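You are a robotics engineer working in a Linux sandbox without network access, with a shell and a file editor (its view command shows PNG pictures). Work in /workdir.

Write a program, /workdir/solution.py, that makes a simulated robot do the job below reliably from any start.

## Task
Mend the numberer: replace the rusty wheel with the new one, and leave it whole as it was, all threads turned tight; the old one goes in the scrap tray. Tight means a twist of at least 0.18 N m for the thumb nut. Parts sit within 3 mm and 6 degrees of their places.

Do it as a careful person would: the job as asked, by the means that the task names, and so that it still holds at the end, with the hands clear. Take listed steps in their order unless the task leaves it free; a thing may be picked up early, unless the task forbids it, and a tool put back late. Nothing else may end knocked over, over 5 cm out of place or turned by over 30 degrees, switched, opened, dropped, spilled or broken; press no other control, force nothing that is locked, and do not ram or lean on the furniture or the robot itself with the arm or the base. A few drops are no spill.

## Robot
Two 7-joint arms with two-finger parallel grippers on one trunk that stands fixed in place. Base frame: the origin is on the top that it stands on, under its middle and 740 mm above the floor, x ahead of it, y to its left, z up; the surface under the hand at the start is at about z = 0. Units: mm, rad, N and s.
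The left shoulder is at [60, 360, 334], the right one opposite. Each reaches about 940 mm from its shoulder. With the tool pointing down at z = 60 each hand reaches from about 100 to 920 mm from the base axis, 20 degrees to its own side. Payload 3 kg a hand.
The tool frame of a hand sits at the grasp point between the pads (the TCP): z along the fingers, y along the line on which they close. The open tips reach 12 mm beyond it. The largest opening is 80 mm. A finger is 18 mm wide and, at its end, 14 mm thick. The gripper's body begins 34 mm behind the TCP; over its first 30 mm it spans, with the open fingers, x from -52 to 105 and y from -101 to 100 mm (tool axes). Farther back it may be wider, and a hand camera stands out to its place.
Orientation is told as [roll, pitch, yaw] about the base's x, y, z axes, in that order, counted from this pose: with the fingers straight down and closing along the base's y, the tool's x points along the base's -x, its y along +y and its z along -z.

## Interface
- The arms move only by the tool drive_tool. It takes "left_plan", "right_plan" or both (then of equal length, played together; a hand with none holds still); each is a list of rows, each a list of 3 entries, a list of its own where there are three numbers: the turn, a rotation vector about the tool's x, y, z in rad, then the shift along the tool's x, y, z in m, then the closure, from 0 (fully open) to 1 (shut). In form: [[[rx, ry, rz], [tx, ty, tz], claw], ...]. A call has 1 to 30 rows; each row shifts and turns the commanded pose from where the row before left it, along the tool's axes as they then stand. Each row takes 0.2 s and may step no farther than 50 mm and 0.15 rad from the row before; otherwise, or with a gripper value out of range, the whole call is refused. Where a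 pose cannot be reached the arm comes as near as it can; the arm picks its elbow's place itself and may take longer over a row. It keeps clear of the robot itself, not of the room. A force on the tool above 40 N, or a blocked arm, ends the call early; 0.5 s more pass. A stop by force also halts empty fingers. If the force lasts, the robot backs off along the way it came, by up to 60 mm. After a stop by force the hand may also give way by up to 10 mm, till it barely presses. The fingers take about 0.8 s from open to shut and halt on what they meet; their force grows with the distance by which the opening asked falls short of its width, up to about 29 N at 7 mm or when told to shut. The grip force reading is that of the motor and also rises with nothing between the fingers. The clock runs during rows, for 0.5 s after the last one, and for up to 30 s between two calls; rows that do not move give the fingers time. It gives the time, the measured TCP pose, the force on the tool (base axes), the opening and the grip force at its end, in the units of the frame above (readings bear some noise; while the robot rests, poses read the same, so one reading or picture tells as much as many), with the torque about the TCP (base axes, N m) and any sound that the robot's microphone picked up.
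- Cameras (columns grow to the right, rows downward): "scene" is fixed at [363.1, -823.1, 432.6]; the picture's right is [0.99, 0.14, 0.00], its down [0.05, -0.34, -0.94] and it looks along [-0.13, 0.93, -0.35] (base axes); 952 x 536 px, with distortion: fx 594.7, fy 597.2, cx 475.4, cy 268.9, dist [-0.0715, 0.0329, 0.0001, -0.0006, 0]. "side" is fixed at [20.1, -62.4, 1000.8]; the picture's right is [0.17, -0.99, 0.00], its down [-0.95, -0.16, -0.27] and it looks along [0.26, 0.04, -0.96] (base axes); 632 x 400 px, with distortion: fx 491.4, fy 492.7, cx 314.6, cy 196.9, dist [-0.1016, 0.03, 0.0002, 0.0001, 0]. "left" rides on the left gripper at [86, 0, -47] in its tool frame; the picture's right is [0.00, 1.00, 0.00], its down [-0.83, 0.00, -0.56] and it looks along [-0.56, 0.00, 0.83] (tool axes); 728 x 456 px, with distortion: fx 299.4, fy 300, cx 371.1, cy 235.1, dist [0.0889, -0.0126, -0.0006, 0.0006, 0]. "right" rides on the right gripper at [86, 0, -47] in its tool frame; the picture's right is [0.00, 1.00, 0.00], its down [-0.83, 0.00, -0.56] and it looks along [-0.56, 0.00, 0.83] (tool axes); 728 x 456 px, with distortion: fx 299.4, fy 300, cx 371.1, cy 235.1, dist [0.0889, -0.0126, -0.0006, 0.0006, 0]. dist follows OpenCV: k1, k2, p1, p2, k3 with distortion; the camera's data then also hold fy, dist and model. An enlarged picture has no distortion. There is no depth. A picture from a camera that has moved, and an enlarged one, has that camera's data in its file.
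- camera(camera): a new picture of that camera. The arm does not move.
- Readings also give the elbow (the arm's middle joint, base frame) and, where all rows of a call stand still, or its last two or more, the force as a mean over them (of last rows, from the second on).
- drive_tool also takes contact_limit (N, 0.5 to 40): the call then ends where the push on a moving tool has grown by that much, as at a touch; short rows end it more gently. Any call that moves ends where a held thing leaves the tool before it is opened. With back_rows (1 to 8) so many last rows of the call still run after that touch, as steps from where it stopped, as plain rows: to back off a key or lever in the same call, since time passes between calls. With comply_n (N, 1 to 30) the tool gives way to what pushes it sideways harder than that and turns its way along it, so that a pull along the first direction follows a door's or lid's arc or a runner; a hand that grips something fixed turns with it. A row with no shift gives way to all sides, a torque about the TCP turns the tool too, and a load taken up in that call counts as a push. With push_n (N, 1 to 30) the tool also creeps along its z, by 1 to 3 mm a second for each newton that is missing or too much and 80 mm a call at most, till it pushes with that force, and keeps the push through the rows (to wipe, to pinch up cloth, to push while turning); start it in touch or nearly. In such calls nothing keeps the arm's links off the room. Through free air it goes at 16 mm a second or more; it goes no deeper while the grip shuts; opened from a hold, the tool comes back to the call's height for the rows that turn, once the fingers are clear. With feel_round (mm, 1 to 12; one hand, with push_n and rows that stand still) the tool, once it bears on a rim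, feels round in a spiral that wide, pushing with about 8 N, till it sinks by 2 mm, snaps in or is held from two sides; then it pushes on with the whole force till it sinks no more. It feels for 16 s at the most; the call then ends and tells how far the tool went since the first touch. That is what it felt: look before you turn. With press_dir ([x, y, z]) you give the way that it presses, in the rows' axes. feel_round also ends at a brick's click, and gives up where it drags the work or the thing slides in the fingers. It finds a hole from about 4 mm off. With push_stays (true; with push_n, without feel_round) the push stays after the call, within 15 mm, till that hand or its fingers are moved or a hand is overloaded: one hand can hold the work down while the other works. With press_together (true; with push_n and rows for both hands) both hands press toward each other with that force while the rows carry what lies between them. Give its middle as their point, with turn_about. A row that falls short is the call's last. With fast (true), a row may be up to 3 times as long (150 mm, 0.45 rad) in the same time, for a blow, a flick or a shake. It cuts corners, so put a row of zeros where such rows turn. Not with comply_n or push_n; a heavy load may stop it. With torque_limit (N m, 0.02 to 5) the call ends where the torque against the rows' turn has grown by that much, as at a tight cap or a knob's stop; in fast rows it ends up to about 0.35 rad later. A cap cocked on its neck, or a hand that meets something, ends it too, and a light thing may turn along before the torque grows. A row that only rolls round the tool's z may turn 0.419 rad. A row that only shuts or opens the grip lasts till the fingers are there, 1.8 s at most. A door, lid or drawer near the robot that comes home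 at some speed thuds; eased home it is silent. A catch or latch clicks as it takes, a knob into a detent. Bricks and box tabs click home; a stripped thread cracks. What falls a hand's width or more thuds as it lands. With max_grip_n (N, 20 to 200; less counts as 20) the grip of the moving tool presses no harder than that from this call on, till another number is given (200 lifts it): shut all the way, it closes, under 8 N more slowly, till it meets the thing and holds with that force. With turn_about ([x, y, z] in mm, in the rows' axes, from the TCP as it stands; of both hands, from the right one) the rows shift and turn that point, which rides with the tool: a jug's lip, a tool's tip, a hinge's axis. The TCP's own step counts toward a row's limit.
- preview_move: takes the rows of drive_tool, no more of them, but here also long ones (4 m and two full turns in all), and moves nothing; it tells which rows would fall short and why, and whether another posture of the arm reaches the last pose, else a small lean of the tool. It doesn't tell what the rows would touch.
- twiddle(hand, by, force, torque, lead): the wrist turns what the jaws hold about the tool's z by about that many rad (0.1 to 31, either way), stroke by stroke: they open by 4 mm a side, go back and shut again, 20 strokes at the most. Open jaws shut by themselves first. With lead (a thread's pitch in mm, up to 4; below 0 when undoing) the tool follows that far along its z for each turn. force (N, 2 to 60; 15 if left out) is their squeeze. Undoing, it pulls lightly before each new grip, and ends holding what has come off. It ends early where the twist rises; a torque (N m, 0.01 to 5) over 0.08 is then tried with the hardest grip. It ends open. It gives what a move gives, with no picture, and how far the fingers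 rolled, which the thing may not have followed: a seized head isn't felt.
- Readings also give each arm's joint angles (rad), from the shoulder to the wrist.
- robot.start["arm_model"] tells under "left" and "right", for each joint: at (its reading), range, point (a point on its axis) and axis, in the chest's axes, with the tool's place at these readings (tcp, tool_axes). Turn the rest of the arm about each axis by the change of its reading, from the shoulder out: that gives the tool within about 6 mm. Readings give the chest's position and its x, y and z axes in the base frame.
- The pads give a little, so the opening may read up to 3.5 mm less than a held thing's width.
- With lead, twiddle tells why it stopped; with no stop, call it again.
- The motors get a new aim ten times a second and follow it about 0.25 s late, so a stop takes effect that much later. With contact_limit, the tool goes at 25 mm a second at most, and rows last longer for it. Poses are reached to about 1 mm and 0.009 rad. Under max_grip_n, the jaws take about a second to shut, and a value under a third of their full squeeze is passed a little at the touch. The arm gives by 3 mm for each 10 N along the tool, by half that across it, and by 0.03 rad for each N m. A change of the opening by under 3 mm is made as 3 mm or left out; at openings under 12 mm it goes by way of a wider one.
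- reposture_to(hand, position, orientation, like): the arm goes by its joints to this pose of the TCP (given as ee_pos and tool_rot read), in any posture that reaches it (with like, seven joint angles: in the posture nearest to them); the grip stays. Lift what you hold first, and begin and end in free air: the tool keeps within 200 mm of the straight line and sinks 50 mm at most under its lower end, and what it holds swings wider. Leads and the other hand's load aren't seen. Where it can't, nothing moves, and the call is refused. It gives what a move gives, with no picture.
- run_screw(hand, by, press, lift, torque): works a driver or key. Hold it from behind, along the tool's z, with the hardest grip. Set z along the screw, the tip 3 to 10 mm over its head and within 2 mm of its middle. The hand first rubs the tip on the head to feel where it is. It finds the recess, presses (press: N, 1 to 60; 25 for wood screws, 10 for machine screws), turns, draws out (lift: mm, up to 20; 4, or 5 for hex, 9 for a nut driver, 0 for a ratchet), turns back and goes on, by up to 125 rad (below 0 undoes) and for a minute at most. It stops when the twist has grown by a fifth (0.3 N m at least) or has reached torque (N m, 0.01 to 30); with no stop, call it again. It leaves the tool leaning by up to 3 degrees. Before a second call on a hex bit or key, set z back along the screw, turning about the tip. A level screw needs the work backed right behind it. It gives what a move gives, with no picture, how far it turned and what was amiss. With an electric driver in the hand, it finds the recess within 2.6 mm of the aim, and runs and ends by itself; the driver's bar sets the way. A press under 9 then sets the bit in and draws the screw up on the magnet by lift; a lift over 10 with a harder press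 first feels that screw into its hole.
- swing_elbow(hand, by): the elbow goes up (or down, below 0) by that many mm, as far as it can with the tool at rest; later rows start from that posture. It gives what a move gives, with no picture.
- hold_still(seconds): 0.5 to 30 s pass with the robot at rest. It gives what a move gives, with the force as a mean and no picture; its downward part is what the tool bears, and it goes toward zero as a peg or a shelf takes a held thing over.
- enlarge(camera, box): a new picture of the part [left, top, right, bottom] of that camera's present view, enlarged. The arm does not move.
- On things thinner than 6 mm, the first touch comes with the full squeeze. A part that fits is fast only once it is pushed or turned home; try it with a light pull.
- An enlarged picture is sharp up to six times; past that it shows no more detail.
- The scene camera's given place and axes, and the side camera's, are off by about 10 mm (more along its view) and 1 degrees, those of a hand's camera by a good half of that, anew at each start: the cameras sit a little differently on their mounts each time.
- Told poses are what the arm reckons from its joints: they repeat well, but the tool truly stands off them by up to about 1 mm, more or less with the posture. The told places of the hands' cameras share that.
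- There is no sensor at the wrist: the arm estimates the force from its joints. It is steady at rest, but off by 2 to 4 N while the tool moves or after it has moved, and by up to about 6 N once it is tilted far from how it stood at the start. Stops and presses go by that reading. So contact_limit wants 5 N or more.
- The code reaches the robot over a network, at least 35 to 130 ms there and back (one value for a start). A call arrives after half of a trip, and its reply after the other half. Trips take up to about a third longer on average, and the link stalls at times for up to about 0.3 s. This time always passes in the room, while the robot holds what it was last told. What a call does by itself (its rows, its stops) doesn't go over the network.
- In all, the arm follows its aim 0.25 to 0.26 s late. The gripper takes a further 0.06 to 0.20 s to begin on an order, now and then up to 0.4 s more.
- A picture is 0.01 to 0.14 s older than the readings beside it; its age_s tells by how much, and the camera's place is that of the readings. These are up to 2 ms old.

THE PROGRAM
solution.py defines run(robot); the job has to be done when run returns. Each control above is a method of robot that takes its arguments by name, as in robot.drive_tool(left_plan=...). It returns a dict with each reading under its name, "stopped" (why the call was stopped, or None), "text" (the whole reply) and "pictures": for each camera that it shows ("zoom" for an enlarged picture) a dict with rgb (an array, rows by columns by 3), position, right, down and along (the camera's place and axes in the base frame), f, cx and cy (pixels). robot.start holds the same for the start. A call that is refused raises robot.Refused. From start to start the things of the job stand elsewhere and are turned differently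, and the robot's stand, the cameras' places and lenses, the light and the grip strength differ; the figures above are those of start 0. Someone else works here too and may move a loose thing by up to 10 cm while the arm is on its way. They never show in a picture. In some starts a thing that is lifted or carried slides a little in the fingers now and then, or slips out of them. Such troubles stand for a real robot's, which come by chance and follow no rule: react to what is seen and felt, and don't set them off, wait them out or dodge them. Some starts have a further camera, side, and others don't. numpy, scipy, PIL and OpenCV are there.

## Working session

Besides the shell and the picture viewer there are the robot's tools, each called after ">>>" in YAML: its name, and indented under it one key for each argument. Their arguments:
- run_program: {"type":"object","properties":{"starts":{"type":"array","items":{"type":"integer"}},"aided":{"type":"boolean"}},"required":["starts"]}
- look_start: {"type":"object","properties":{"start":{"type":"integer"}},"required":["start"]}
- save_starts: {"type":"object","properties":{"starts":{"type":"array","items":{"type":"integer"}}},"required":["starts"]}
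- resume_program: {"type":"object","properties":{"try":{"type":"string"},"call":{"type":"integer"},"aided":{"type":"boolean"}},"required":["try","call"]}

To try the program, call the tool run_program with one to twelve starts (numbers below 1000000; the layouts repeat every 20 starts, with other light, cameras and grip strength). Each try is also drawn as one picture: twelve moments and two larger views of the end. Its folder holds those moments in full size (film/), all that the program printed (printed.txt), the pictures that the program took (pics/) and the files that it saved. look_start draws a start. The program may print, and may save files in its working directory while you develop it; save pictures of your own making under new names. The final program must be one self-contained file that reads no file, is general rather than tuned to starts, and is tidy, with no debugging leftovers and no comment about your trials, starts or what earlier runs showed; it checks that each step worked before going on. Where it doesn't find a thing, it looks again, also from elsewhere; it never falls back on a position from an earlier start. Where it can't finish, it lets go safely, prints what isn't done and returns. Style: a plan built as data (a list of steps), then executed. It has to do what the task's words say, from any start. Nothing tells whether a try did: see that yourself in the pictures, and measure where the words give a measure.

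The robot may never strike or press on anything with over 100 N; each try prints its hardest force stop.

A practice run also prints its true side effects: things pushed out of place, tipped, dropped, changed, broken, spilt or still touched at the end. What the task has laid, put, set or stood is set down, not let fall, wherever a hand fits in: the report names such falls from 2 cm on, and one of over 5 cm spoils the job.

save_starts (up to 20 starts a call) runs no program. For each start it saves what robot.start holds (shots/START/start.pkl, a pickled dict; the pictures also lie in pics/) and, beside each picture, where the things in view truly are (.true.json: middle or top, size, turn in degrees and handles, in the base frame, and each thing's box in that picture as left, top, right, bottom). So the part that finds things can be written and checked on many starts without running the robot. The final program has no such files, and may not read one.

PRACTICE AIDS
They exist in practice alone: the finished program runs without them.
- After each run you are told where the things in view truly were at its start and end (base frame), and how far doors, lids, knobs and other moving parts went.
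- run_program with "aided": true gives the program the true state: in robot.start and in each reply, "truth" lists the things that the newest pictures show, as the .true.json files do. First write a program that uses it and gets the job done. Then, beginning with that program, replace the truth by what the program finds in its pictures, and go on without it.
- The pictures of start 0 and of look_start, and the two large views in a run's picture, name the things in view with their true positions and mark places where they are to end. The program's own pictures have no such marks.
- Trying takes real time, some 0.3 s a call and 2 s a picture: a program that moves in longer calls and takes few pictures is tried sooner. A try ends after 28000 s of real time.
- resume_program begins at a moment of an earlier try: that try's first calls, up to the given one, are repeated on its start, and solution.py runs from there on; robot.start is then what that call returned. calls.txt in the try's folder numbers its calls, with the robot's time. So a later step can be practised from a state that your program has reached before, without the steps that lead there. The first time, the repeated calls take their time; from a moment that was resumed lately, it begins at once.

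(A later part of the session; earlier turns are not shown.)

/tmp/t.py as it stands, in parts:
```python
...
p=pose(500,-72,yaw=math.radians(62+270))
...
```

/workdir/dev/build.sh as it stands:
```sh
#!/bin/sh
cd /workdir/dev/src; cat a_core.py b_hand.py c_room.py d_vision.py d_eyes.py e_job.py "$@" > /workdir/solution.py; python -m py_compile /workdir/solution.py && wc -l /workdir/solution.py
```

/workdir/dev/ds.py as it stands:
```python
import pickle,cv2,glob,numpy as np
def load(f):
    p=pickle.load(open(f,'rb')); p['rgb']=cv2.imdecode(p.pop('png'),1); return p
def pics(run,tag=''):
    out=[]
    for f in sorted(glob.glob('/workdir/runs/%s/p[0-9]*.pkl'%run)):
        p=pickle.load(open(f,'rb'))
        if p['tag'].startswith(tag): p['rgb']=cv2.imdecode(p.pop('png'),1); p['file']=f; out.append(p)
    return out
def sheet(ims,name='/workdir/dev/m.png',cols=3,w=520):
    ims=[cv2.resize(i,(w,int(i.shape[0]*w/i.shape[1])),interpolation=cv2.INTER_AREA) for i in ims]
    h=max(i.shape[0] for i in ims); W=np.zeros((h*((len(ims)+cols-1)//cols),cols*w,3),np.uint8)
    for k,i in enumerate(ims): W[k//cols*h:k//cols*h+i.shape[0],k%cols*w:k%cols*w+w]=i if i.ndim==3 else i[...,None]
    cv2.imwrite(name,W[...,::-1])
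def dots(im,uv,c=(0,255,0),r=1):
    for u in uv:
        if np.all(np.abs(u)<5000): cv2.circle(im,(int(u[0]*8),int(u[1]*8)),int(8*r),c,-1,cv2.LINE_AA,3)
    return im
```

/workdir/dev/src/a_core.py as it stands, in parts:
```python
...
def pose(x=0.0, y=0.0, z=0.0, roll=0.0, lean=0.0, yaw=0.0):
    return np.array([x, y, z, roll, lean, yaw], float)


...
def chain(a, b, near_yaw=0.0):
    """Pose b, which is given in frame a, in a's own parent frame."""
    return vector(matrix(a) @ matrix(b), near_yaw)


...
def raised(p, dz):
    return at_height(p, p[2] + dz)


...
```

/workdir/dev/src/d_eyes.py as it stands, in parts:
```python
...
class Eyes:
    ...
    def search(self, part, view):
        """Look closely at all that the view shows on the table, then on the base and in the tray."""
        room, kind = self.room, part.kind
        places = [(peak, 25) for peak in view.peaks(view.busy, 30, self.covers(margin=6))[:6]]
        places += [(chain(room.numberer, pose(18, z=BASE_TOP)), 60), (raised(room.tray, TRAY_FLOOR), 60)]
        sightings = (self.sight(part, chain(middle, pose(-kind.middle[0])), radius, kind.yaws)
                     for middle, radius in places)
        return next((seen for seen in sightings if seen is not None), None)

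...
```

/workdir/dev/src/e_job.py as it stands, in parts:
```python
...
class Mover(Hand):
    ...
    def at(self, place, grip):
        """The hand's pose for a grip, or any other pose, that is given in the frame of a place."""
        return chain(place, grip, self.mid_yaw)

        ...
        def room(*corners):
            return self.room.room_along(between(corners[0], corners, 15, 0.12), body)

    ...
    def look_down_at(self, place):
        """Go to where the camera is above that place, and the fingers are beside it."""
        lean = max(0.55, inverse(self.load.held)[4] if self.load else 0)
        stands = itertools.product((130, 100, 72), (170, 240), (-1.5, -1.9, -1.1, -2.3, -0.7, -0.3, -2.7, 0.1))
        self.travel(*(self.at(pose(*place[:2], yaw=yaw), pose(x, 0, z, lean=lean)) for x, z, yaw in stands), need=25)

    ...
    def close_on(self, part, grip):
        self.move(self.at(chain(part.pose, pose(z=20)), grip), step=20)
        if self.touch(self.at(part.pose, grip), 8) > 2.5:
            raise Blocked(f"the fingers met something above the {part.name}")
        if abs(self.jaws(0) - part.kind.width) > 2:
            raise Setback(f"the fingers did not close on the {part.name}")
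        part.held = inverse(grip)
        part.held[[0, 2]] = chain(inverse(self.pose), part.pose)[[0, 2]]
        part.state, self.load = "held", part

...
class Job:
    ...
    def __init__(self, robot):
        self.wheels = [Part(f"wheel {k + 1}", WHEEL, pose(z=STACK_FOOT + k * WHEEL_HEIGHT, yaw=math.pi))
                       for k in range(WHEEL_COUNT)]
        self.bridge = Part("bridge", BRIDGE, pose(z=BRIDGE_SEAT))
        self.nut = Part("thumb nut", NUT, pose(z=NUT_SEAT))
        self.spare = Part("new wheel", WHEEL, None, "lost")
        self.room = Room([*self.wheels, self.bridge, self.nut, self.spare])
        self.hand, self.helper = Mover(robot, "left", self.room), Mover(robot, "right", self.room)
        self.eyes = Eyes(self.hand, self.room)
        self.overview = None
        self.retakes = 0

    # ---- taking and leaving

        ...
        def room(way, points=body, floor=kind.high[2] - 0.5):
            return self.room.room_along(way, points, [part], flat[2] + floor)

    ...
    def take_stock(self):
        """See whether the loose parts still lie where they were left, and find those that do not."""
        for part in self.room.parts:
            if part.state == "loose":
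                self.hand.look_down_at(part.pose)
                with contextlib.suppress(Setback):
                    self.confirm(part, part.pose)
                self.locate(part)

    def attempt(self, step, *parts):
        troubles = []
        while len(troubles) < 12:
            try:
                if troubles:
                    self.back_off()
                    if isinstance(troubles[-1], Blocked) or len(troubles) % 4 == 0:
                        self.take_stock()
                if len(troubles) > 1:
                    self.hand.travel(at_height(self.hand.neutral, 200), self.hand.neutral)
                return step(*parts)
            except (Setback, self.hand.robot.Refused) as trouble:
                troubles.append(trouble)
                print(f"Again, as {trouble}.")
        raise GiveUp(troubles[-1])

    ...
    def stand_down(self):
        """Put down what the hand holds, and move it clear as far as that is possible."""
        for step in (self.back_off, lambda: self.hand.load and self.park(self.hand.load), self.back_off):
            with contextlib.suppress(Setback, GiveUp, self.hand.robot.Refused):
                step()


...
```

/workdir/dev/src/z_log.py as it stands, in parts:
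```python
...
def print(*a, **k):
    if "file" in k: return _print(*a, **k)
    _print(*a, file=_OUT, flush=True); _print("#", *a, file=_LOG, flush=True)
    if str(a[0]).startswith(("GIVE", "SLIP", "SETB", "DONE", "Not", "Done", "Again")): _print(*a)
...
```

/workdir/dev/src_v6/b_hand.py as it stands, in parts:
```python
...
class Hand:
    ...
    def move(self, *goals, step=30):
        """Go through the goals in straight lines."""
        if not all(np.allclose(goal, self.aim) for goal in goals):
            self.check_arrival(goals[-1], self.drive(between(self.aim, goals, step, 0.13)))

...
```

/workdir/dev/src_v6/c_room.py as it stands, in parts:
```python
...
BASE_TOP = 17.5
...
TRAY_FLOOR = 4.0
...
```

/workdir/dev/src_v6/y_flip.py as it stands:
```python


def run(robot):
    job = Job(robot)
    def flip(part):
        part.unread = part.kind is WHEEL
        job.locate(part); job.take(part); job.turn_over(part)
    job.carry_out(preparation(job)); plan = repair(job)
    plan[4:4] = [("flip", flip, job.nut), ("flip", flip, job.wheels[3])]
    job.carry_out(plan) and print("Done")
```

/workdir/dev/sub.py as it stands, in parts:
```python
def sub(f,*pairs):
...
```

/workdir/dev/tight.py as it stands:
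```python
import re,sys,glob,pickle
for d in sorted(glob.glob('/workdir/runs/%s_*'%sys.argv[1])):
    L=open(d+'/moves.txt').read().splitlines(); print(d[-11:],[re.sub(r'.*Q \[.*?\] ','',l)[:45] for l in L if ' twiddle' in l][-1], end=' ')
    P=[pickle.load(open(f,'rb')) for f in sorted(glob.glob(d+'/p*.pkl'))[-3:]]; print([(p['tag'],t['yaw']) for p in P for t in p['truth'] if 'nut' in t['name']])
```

```bash
cd /workdir/runs; grep -n "push_n" 040_start{0,5,14}/moves.txt | sed 's/E \[.*Q \[[^]]*\]//' | cut -c1-330; sed -n '283,304p' 040_start0/moves.txt | grep -v reposture | cut -c1-150; grep -h "push_n', 'press_dir'\]" 03[0-7]*/moves.txt | grep -c . ; grep -h "push_n', 'press_dir'\]" 03[0-7]*/moves.txt | grep -c "passed its limit"
```

```text
040_start0/moves.txt:260:449.6 drive ['push_n', 'press_dir'] [ 307.22 -182.25   43.9     0.      0.     -4.19] err [  0.08   0.15 -16.4 ] [ 0.  1. -1.] F [0.6, 0.7, 1.0] w 0.0    
040_start0/moves.txt:302:502.6 drive ['push_n', 'press_dir'] [ 308.2  -157.9    24.5     0.      0.     -3.88] err [0. 0. 0.] [0. 0. 0.] F [-0.1, -0.1, 2.5] w 0.0  stopped in row 4 (left hand): the force on the tool passed its limit at 40 N (the readings are from after the stop); the commanded pose is now the mea  
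040_start0/moves.txt:338:548.8 drive ['push_n', 'press_dir'] [ 286.07 -177.96   26.02    0.      0.2    -2.3 ] err [ 0.83 -0.34 -0.02] [-0. -1. -1.] F [3.1, 4.6, 8.3] w 0.0    
040_start0/moves.txt:499:736.5 drive ['push_n', 'press_dir'] [491.44 189.63  57.09   0.     0.    -3.6 ] err [-0.64 -0.03 -5.69] [ 0. -2.  2.] F [-0.5, 1.2, 2.6] w 0.0    
040_start0/moves.txt:604:863.0 drive ['push_n', 'press_dir'] [359.22  36.37  38.79   0.     0.35   0.12] err [ 0.48 -0.17 -7.79] [-0.  1. -1.] F [0.8, 2.1, 2.4] w 0.0    
040_start0/moves.txt:630:893.7 drive ['push_n', 'press_dir'] [346.9    6.9   35.     0.     0.    -1.57] err [0. 0. 0.] [0. 0. 0.] F [-0.6, 1.1, 3.5] w 0.0  stopped in row 5 (left hand): the force on the tool passed its limit at 40 N (the readings are from after the stop); the commanded pose is now the mea  
040_start0/moves.txt:660:926.2 drive ['push_n', 'press_dir'] [356.12  17.25  35.11   0.     0.    -1.57] err [ 0.08  0.25 -2.51] [-2.  0. -1.] F [-1.5, 0.7, 4.1] w 0.0    
040_start0/moves.txt:703:974.1 drive ['push_n', 'press_dir'] [354.78  20.21  37.89   0.     0.2   -2.6 ] err [-0.48  0.39 -6.19] [ 2.  1. -1.] F [-1.0, 2.2, 2.7] w 0.0    
040_start5/moves.txt:251:446.1 drive ['push_n', 'press_dir'] [ 405.83 -186.26   41.55    0.      0.     -4.18] err [  1.87   0.26 -17.25] [-5.  0.  4.] F [0.9, 3.7, 6.3] w 0.0    
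040_start5/moves.txt:444:688.4 drive ['push_n', 'press_dir'] [436.41  25.63  37.48   0.     0.    -1.58] err [-0.11  0.87 -9.28] [0. 0. 1.] F [-1.6, 1.3, 2.1] w 0.0    
040_start5/moves.txt:474:727.9 drive ['push_n', 'press_dir'] [412.87  14.36  35.78   0.     0.    -1.54] err [-0.77  0.14 -4.98] [-2.  2. -3.] F [-0.9, -0.6, -3.3] w 0.0    
040_start5/moves.txt:573:847.8 drive ['push_n', 'press_dir'] [ 390.23 -166.13   39.87    0.      0.      0.95] err [ 0.67 -1.47  1.93] [-4. -2. -1.] F [-0.2, 0.6, 8.9] w 0.0    
040_start5/moves.txt:656:962.6 drive ['push_n', 'press_dir'] [ 390.54 -164.23   42.21    0.      0.      0.82] err [ 2.16 -1.27  1.09] [-9.  3.  1.] F [1.7, -1.2, 7.5] w 0.0    
040_start14/moves.txt:242:425.9 drive ['push_n', 'press_dir'] [ 406.58 -122.81   40.37    0.      0.2    -0.77] err [  1.12  -0.69 -16.07] [ 3. -1.  2.] F [-2.4, 1.1, 7.3] w 0.0   [('head pan, tilt', [-0.068, 1.098])] 
040_start14/moves.txt:276:468.8 drive ['push_n', 'press_dir'] [ 407.6  -108.     24.1     0.      0.     -4.39] err [0. 0. 0.] [0. 0. 0.] F [-1.2, -1.0, 0.5] w 0.0  stopped in row 3 (left hand): the force on the tool passed its limit at 40 N (the readings are from after the stop); the commanded pose is now the mea [('head pan, t
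040_start14/moves.txt:320:524.6 drive ['push_n', 'press_dir'] [ 413.8  -111.6    24.1     0.      0.     -4.39] err [0. 0. 0.] [0. 0. 0.] F [0.0, -0.6, -0.3] w 0.0  stopped in row 4 (left hand): the force on the tool passed its limit at 40 N (the readings are from after the stop); the commanded pose is now the mea [('head pan, t
040_start14/moves.txt:517:739.5 drive ['push_n', 'press_dir'] [452.61  52.15  36.81   0.     0.    -1.48] err [ 0.19 -0.75 -0.81] [-5. -4. -0.] F [-3.4, 0.1, 5.4] w 0.0   [('head pan, tilt', [-0.068, 1.098])] 
040_start14/moves.txt:547:776.0 drive ['push_n', 'press_dir'] [438.97  62.14  36.12   0.     0.    -1.56] err [ 1.43 -1.34 -1.92] [ 2. -5. -0.] F [0.7, -0.4, 3.9] w 0.0   [('head pan, tilt', [-0.068, 1.098])] 
040_start14/moves.txt:578:814.8 drive ['push_n', 'press_dir'] [439.34  91.98  33.85   0.     0.    -1.57] err [  1.26  -1.68 -10.95] [ 2. -4. -2.] F [-1.6, -2.3, 8.0] w 0.0   [('head pan, tilt', [-0.068, 1.098])] 
040_start14/moves.txt:742:1019.2 drive ['push_n', 'press_dir'] [ 369.51 -100.7    48.53    0.      0.35   -2.63] err [ 0.19 -0.7  -1.43] [ 2.  1. -1.] F [-1.6, -3.3, 3.6] w 0.0   [('head pan, tilt', [-0.068, 1.098])] 
#    fit [ 307.1  -153.43    0.06   -0.      0.      0.31] 0.93  from [ 309. -162.    0.    0.]
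# STEP drag ('wheel 5', 'loose', 'unread') 472.7
480.0 drive [] [ 340.   -200.    400.      0.      0.55    0.  ] err [ 0.1 -0.2 -0.6] [ 2. -4.  0.] F [0.8, 1.1, 1.3] w 0.0 E [178. 192. 588.] Q [0.95
497.7 drive [] [ 307.1  -153.43   64.8     0.      0.     -3.88] err [ 0.1  -0.27 -0.  ] [ 0. -1.  6.] F [-1.0, 1.4, 1.4] w 0.0 E [163. 159. 570.] Q [
498.5 drive [] [ 307.1  -153.43   39.8     0.      0.     -3.88] err [-0.    0.53  0.3 ] [ 0. -1.  6.] F [0.4, 2.0, 1.8] w 0.0 E [170. 147. 556.] Q [ 
501.4 drive ['contact_limit'] [ 307.1  -153.43   24.31    0.      0.     -3.88] err [ 0.2  -0.47 -0.01] [ 0. -1.  4.] F [-0.5, 0.2, 2.4] w 0.0 E [175.
502.6 drive ['push_n', 'press_dir'] [ 308.2  -157.9    24.5     0.      0.     -3.88] err [0. 0. 0.] [0. 0. 0.] F [-0.1, -0.1, 2.5] w 0.0 E [175. 139.
504.4 drive [] [ 308.2  -157.9    74.8     0.      0.     -3.88] err [-0.2  0.4 -0.2] [0. 0. 0.] F [-0.1, 1.8, 0.6] w 0.0 E [165. 163. 573.] Q [ 1.06 
# STEP locate ('wheel 5', 'lost', 'unread') 504.4
14
0
```

```bash
cd /workdir/dev; python - <<'EOF'
from sub import sub
sub('e_job.py',
("self.move(self.at(chain(part.pose, pose(z=20)), grip), step=20)","self.move(self.at(chain(part.pose, pose(z=35)), grip), step=20)"),
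('''                self.hand.look_down_at(part.pose)
                with contextlib.suppress(Setback):
''','''                with contextlib.suppress(Setback):
                    self.hand.look_down_at(part.pose)
'''))
sub('d_eyes.py',
("then on the base and in the tray.","then on and by the base and in the tray."),
('''        places += [(chain(room.numberer, pose(18, z=BASE_TOP)), 60), (raised(room.tray, TRAY_FLOOR), 60)]
''','''        places += [(chain(room.numberer, pose(18, z=BASE_TOP)), 60), (raised(room.tray, TRAY_FLOOR), 60)]
        places += [(chain(room.numberer, pose(18, y)), 45) for y in (-65, 65)]
'''))
EOF
./build.sh z_log.py y_flip.py; cp -r src src_v7
```

```text
1718 /workdir/solution.py
```

>>> run_program:
  starts: [66,72,63,71,77,79]
  aided: true

```text
start 66: the program ran to its end; ended at 1386 s after 763 calls; force stops 0; side effects: none; picture: runs/041_start66/film.png
truly, at the start (base frame, mm): wheel middle [335.0, -75.0, 36.0], turned -90.0 degrees; wheel middle [335.0, -75.0, 48.0], turned -90.0 degrees; wheel middle [256.0, -203.0, 6.0], turned 120.0 degrees; wheel middle [335.0, -75.0, 72.0], turned -90.0 degrees; wheel middle [335.0, -75.0, 84.0], turned -90.0 degrees; brass bridge middle [356.0, -75.0, 96.0], turned -90.0 degrees; thumb nut middle [335.0, -75.0, 108.0], turned -90.0 degrees; rusty wheel middle [335.0, -75.0, 60.0], turned -90.0 degrees; scrap tray top [266.0, 165.0, 4.0], turned -107.0 degrees; numberer leaflet middle [576.0, -57.0, 133.0], turned -79.0 degrees
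truly, at the end (base frame, mm): wheel middle [335.0, -75.0, 36.0], turned -90.0 degrees; wheel middle [335.0, -75.0, 48.0], turned -90.0 degrees; wheel middle [335.0, -75.0, 60.0], turned -90.0 degrees; wheel middle [335.0, -75.0, 72.0], turned -90.0 degrees; wheel middle [335.0, -75.0, 84.0], turned -90.0 degrees; brass bridge middle [356.0, -75.0, 96.0], turned -90.0 degrees; thumb nut middle [335.0, -75.0, 108.0], turned -147.0 degrees; rusty wheel middle [265.0, 166.0, 10.0], turned -7.0 degrees; scrap tray top [266.0, 165.0, 4.0], turned -107.0 degrees; numberer leaflet middle [576.0, -57.0, 133.0], turned -79.0 degrees; scrap tray middle [266.0, 165.0, 16.0], turned -107.0 degrees
Again, as the new wheel has left the fingers.
Again, as the thumb nut has left the fingers.
Done

start 72: the program ran to its end; ended at 1505 s after 858 calls; force stops 0; side effects: none; picture: runs/041_start72/film.png
truly, at the start (base frame, mm): wheel middle [285.0, -25.0, 36.0], turned -90.0 degrees; wheel middle [285.0, -25.0, 48.0], turned -90.0 degrees; wheel middle [150.0, -210.0, 6.0], turned 15.0 degrees; wheel middle [285.0, -25.0, 72.0], turned -90.0 degrees; wheel middle [285.0, -25.0, 84.0], turned -90.0 degrees; brass bridge middle [306.0, -25.0, 96.0], turned -90.0 degrees; thumb nut middle [285.0, -25.0, 108.0], turned -90.0 degrees; rusty wheel middle [285.0, -25.0, 60.0], turned -90.0 degrees; scrap tray top [413.0, 299.0, 4.0], turned -102.0 degrees; numberer leaflet middle [511.0, -110.0, 133.0], turned -77.0 degrees; scrap tray middle [413.0, 299.0, 16.0], turned -102.0 degrees
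truly, at the end (base frame, mm): wheel middle [285.0, -25.0, 36.0], turned -90.0 degrees; wheel middle [285.0, -25.0, 48.0], turned -90.0 degrees; wheel middle [285.0, -25.0, 60.0], turned -90.0 degrees; wheel middle [285.0, -25.0, 72.0], turned -90.0 degrees; wheel middle [285.0, -25.0, 84.0], turned -90.0 degrees; brass bridge middle [306.0, -25.0, 96.0], turned -90.0 degrees; thumb nut middle [285.0, -25.0, 108.0], turned -18.0 degrees; scrap tray top [413.0, 299.0, 4.0], turned -102.0 degrees; numberer leaflet middle [511.0, -110.0, 133.0], turned -77.0 degrees; scrap tray middle [413.0, 299.0, 16.0], turned -102.0 degrees
Again, as there is no clear way for the hand.
Again, as there is no clear way for the hand.
Again, as the new wheel has left the fingers.
Again, as the new wheel has left the fingers.
Again, as the new wheel has left the fingers.
Done

start 63: the program ran to its end; ended at 1242 s after 694 calls; force stops 0; side effects: none; picture: runs/041_start63/film.png
truly, at the start (base frame, mm): wheel middle [385.0, -75.0, 36.0], turned -90.0 degrees; wheel middle [385.0, -75.0, 48.0], turned -90.0 degrees; wheel middle [500.0, -72.0, 6.0], turned 62.0 degrees; wheel middle [385.0, -75.0, 72.0], turned -90.0 degrees; wheel middle [385.0, -75.0, 84.0], turned -90.0 degrees; brass bridge middle [406.0, -75.0, 96.0], turned -90.0 degrees; thumb nut middle [385.0, -75.0, 108.0], turned -90.0 degrees; rusty wheel middle [385.0, -75.0, 60.0], turned -90.0 degrees; scrap tray top [469.0, 200.0, 4.0], turned -92.0 degrees; scrap tray middle [469.0, 200.0, 16.0], turned -92.0 degrees; numberer leaflet middle [659.0, -55.0, 133.0], turned -94.0 degrees
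truly, at the end (base frame, mm): wheel middle [385.0, -75.0, 36.0], turned -90.0 degrees; wheel middle [385.0, -75.0, 48.0], turned -90.0 degrees; wheel middle [385.0, -75.0, 60.0], turned -90.0 degrees; wheel middle [385.0, -75.0, 72.0], turned -90.0 degrees; wheel middle [385.0, -75.0, 84.0], turned -90.0 degrees; brass bridge middle [406.0, -75.0, 96.0], turned -90.0 degrees; thumb nut middle [385.0, -75.0, 108.0], turned -68.0 degrees; rusty wheel middle [464.0, 203.0, 10.0], turned 7.0 degrees; scrap tray top [469.0, 200.0, 4.0], turned -92.0 degrees; numberer leaflet middle [659.0, -55.0, 133.0], turned -94.0 degrees; scrap tray middle [469.0, 200.0, 16.0], turned -92.0 degrees
Done

start 71: the program ran to its end; ended at 1493 s after 880 calls; force stops 0; side effects: none; picture: runs/041_start71/film.png
truly, at the start (base frame, mm): wheel middle [385.0, -25.0, 36.0], turned -90.0 degrees; wheel middle [385.0, -25.0, 48.0], turned -90.0 degrees; wheel middle [274.0, -277.0, 6.0], turned 91.0 degrees; wheel middle [385.0, -25.0, 72.0], turned -90.0 degrees; wheel middle [385.0, -25.0, 84.0], turned -90.0 degrees; brass bridge middle [406.0, -25.0, 96.0], turned -90.0 degrees; thumb nut middle [385.0, -25.0, 108.0], turned -90.0 degrees; rusty wheel middle [385.0, -25.0, 60.0], turned -90.0 degrees; scrap tray top [351.0, 306.0, 4.0], turned -90.0 degrees; numberer leaflet middle [582.0, 97.0, 133.0], turned -93.0 degrees; scrap tray middle [351.0, 306.0, 16.0], turned -90.0 degrees
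truly, at the end (base frame, mm): wheel middle [385.0, -25.0, 36.0], turned -90.0 degrees; wheel middle [385.0, -25.0, 48.0], turned -90.0 degrees; wheel middle [385.0, -25.0, 60.0], turned -90.0 degrees; wheel middle [385.0, -26.0, 72.0], turned -90.0 degrees; wheel middle [385.0, -25.0, 84.0], turned -90.0 degrees; brass bridge middle [406.0, -25.0, 96.0], turned -90.0 degrees; thumb nut middle [385.0, -25.0, 108.0], turned -116.0 degrees; rusty wheel middle [347.0, 308.0, 10.0], turned 7.0 degrees; scrap tray top [351.0, 306.0, 4.0], turned -90.0 degrees; numberer leaflet middle [582.0, 97.0, 133.0], turned -93.0 degrees; scrap tray middle [351.0, 306.0, 16.0], turned -90.0 degrees
Again, as the wheel 5 has left the fingers.
Again, as the wheel 3 has left the fingers.
Again, as the wheel 4 has left the fingers.
Again, as the wheel 4 has left the fingers.
Done

start 77: the program ran to its end; ended at 1241 s after 687 calls; force stops 0; side effects: none; picture: runs/041_start77/film.png
truly, at the start (base frame, mm): wheel middle [385.0, -25.0, 36.0], turned -90.0 degrees; wheel middle [385.0, -25.0, 48.0], turned -90.0 degrees; wheel middle [258.0, -230.0, 6.0], turned 126.0 degrees; wheel middle [385.0, -25.0, 72.0], turned -90.0 degrees; wheel middle [385.0, -25.0, 84.0], turned -90.0 degrees; brass bridge middle [406.0, -25.0, 96.0], turned -90.0 degrees; thumb nut middle [385.0, -25.0, 108.0], turned -90.0 degrees; rusty wheel middle [385.0, -25.0, 60.0], turned -90.0 degrees; scrap tray top [308.0, 239.0, 4.0], turned -121.0 degrees; numberer leaflet middle [638.0, -46.0, 133.0], turned -98.0 degrees
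truly, at the end (base frame, mm): wheel middle [385.0, -25.0, 36.0], turned -90.0 degrees; wheel middle [385.0, -25.0, 48.0], turned -90.0 degrees; wheel middle [385.0, -26.0, 60.0], turned -90.0 degrees; wheel middle [385.0, -25.0, 72.0], turned -90.0 degrees; wheel middle [385.0, -25.0, 84.0], turned -90.0 degrees; brass bridge middle [406.0, -25.0, 96.0], turned -90.0 degrees; thumb nut middle [385.0, -25.0, 108.0], turned -111.0 degrees; rusty wheel middle [307.0, 242.0, 10.0], turned -22.0 degrees; scrap tray top [308.0, 239.0, 4.0], turned -121.0 degrees; numberer leaflet middle [638.0, -46.0, 133.0], turned -98.0 degrees; scrap tray middle [308.0, 239.0, 16.0], turned -121.0 degrees
Done

start 79: the program ran to its end; ended at 1356 s after 734 calls; force stops 0; side effects: none; picture: runs/041_start79/film.png
truly, at the start (base frame, mm): wheel middle [235.0, 25.0, 36.0], turned -90.0 degrees; wheel middle [235.0, 25.0, 48.0], turned -90.0 degrees; wheel middle [214.0, -82.0, 6.0], turned -38.0 degrees; wheel middle [235.0, 25.0, 72.0], turned -90.0 degrees; wheel middle [235.0, 25.0, 84.0], turned -90.0 degrees; brass bridge middle [256.0, 25.0, 96.0], turned -90.0 degrees; thumb nut middle [235.0, 25.0, 108.0], turned -90.0 degrees; rusty wheel middle [235.0, 25.0, 60.0], turned -90.0 degrees; scrap tray top [295.0, 358.0, 4.0], turned -56.0 degrees; numberer leaflet middle [462.0, -71.0, 133.0], turned -97.0 degrees; scrap tray middle [295.0, 358.0, 16.0], turned -56.0 degrees
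truly, at the end (base frame, mm): wheel middle [235.0, 25.0, 36.0], turned -90.0 degrees; wheel middle [235.0, 25.0, 48.0], turned -90.0 degrees; wheel middle [235.0, 25.0, 60.0], turned -90.0 degrees; wheel middle [235.0, 24.0, 72.0], turned -90.0 degrees; wheel middle [235.0, 25.0, 84.0], turned -90.0 degrees; brass bridge middle [256.0, 26.0, 96.0], turned -90.0 degrees; thumb nut middle [235.0, 25.0, 108.0], turned 133.0 degrees; rusty wheel middle [302.0, 363.0, 10.0], turned 50.0 degrees; scrap tray top [295.0, 358.0, 4.0], turned -56.0 degrees; numberer leaflet middle [462.0, -71.0, 133.0], turned -97.0 degrees
Done
```

```bash
cd /workdir/runs; grep -n -B4 -A3 "no clear way" 041_start72/moves.txt | cut -c1-130; cd ../dev; python - <<'EOF'
from ds import *
P=[p for p in (pickle.load(open(f,'rb')) for f in sorted(glob.glob('/workdir/runs/041_start72/p[0-9]*.pkl')))]
print([(p['clock'],t['centre']) for p in P for t in p['truth'] if t['name']=='rusty wheel' and 'centre' in t][-3:], P[-1]['clock'])
EOF
python tight.py 041 2>&1 | tail -8
```

```text
293-505.4 drive ['contact_limit'] [161.42 172.36  16.12  -0.     0.5   -0.95] err [-0.22  0.04  0.18] [-3.  1. -3.] F [0.6, -0.2, 
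294-507.2 drive [] [161.42 172.36  16.12  -0.     0.5   -0.95] err [-0.22  0.04  0.18] [-5.  1. -3.] F [0.6, -0.3, 0.2] w 44.4 E [
295-508.7 drive [] [161.42 172.36  56.12  -0.     0.5   -0.95] err [-0.42  0.34  0.98] [-5.  1. -3.] F [-0.1, 1.1, -2.0] w 44.4 E 
296-# STEP turn_over ('wheel 4', 'held', 'unread') 508.7
297:# Again, as there is no clear way for the hand.
298-# STEP back_off 508.7
299-512.0 drive [] [161.42 172.36 180.    -0.     0.5   -0.95] err [0.18 0.84 1.  ] [-3.  1. -3.] F [-0.2, -0.2, -2.1] w 44.4 E [ 
300-# STEP locate ('wheel 4', 'held', 'unread') 512.0
301-# STEP turn_over ('wheel 4', 'held', 'unread') 512.0
302:# Again, as there is no clear way for the hand.
303-# STEP back_off 512.0
304-513.2 reposture [] [208.7  129.9  181.    -0.     0.45  -0.91] err [-0.3 -0.4  0.2] [-3. -1. -2.] F [-0.5, 0.6, -1.5] w 44.4 E
305-514.3 reposture [] [255.8   86.6  181.    -0.     0.4   -0.88] err [ 0.  -0.2 -0.2] [-0.  1.  1.] F [-1.2, 0.4, -2.1] w 44.4 E
[(1281.3, [412.0, 300.0, 10.0]), (1309.0, [412.0, 300.0, 10.0]), (1474.5, [412.0, 300.0, 10.0])] 1474.5
041_start63 the twist at the wrist rose to the torque ask [('sight', -161.0), ('in_hand', -46.0), ('at_home', -53.0)]
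041_start66 the twist at the wrist rose to the torque ask [('sight', 112.0), ('in_hand', -126.0), ('at_home', -130.0)]
041_start71 the twist at the wrist rose to the torque ask [('sight', 177.0), ('in_hand', -94.0), ('at_home', -109.0)]
041_start72 the twist at the wrist rose to the torque ask [('sight', 129.0), ('in_hand', 6.0), ('at_home', 1.0)]
041_start77 the twist at the wrist rose to the torque ask [('sight', -173.0), ('in_hand', -88.0), ('at_home', -92.0)]
041_start79 the twist at the wrist rose to the torque ask [('sight', 98.0), ('in_hand', 155.0), ('at_home', 149.0)]
```

View /workdir/runs/041_start72/film.png

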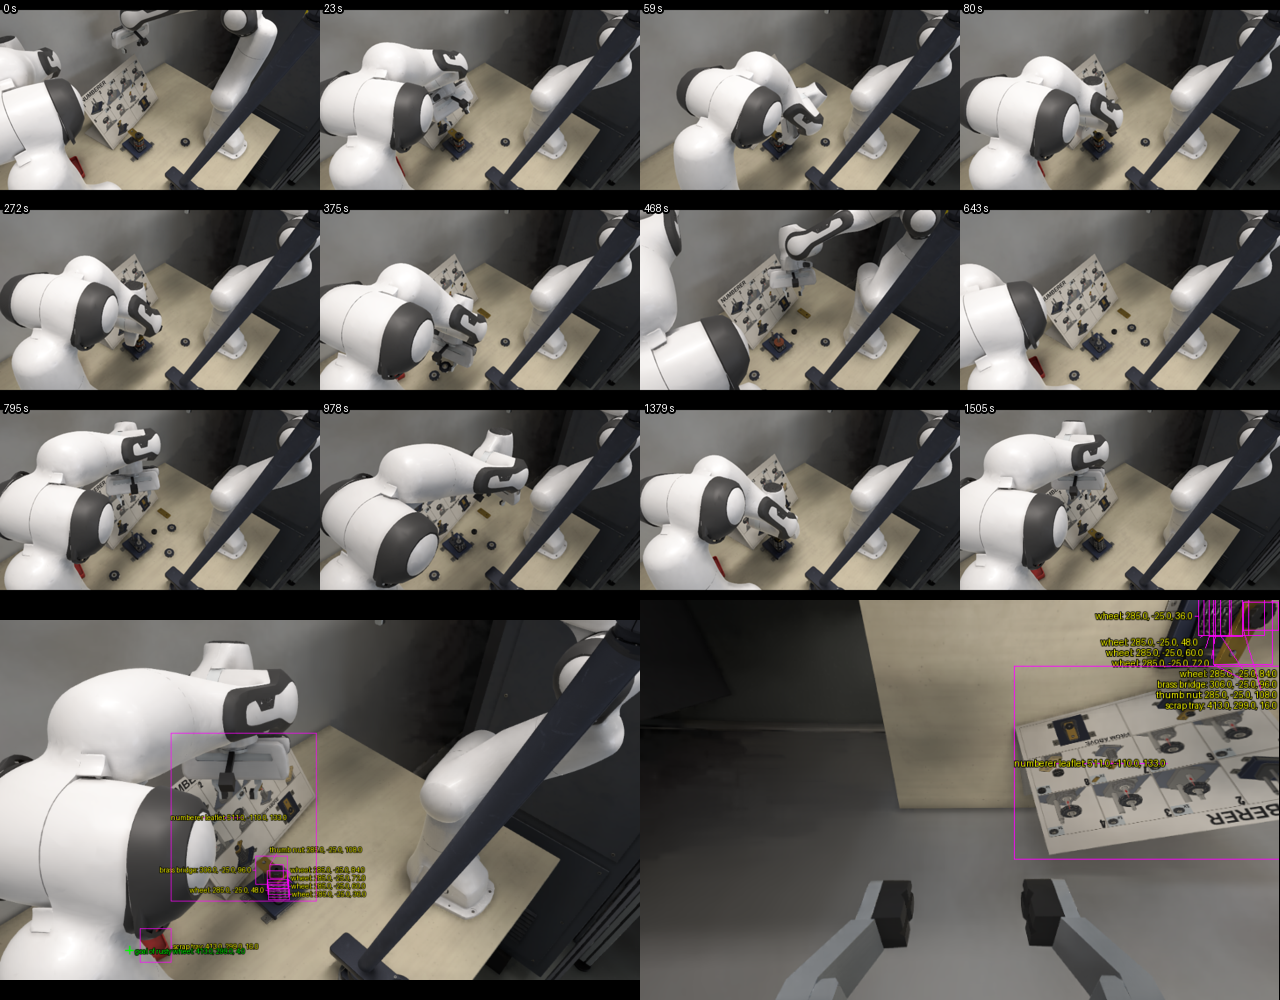

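```bash
cd /workdir/dev; python - <<'EOF'
from sub import sub
sub('e_job.py',
("        self.retakes = 0\n","        self.retakes = 0\n        self.setbacks = (Setback, robot.Refused, ValueError, cv2.error)      # the last two: a useless picture\n"),
("except (Setback, self.hand.robot.Refused) as trouble:","except self.setbacks as trouble:"),
("contextlib.suppress(Setback, GiveUp, self.hand.robot.Refused)","contextlib.suppress(GiveUp, *self.setbacks)"))
EOF
./build.sh; awk 'length>120' /workdir/solution.py; python -m pyflakes /workdir/solution.py 2>&1 | head; ./build.sh z_log.py
```

```text
1646 /workdir/solution.py
python3.13: No module named pyflakes
1709 /workdir/solution.py
```

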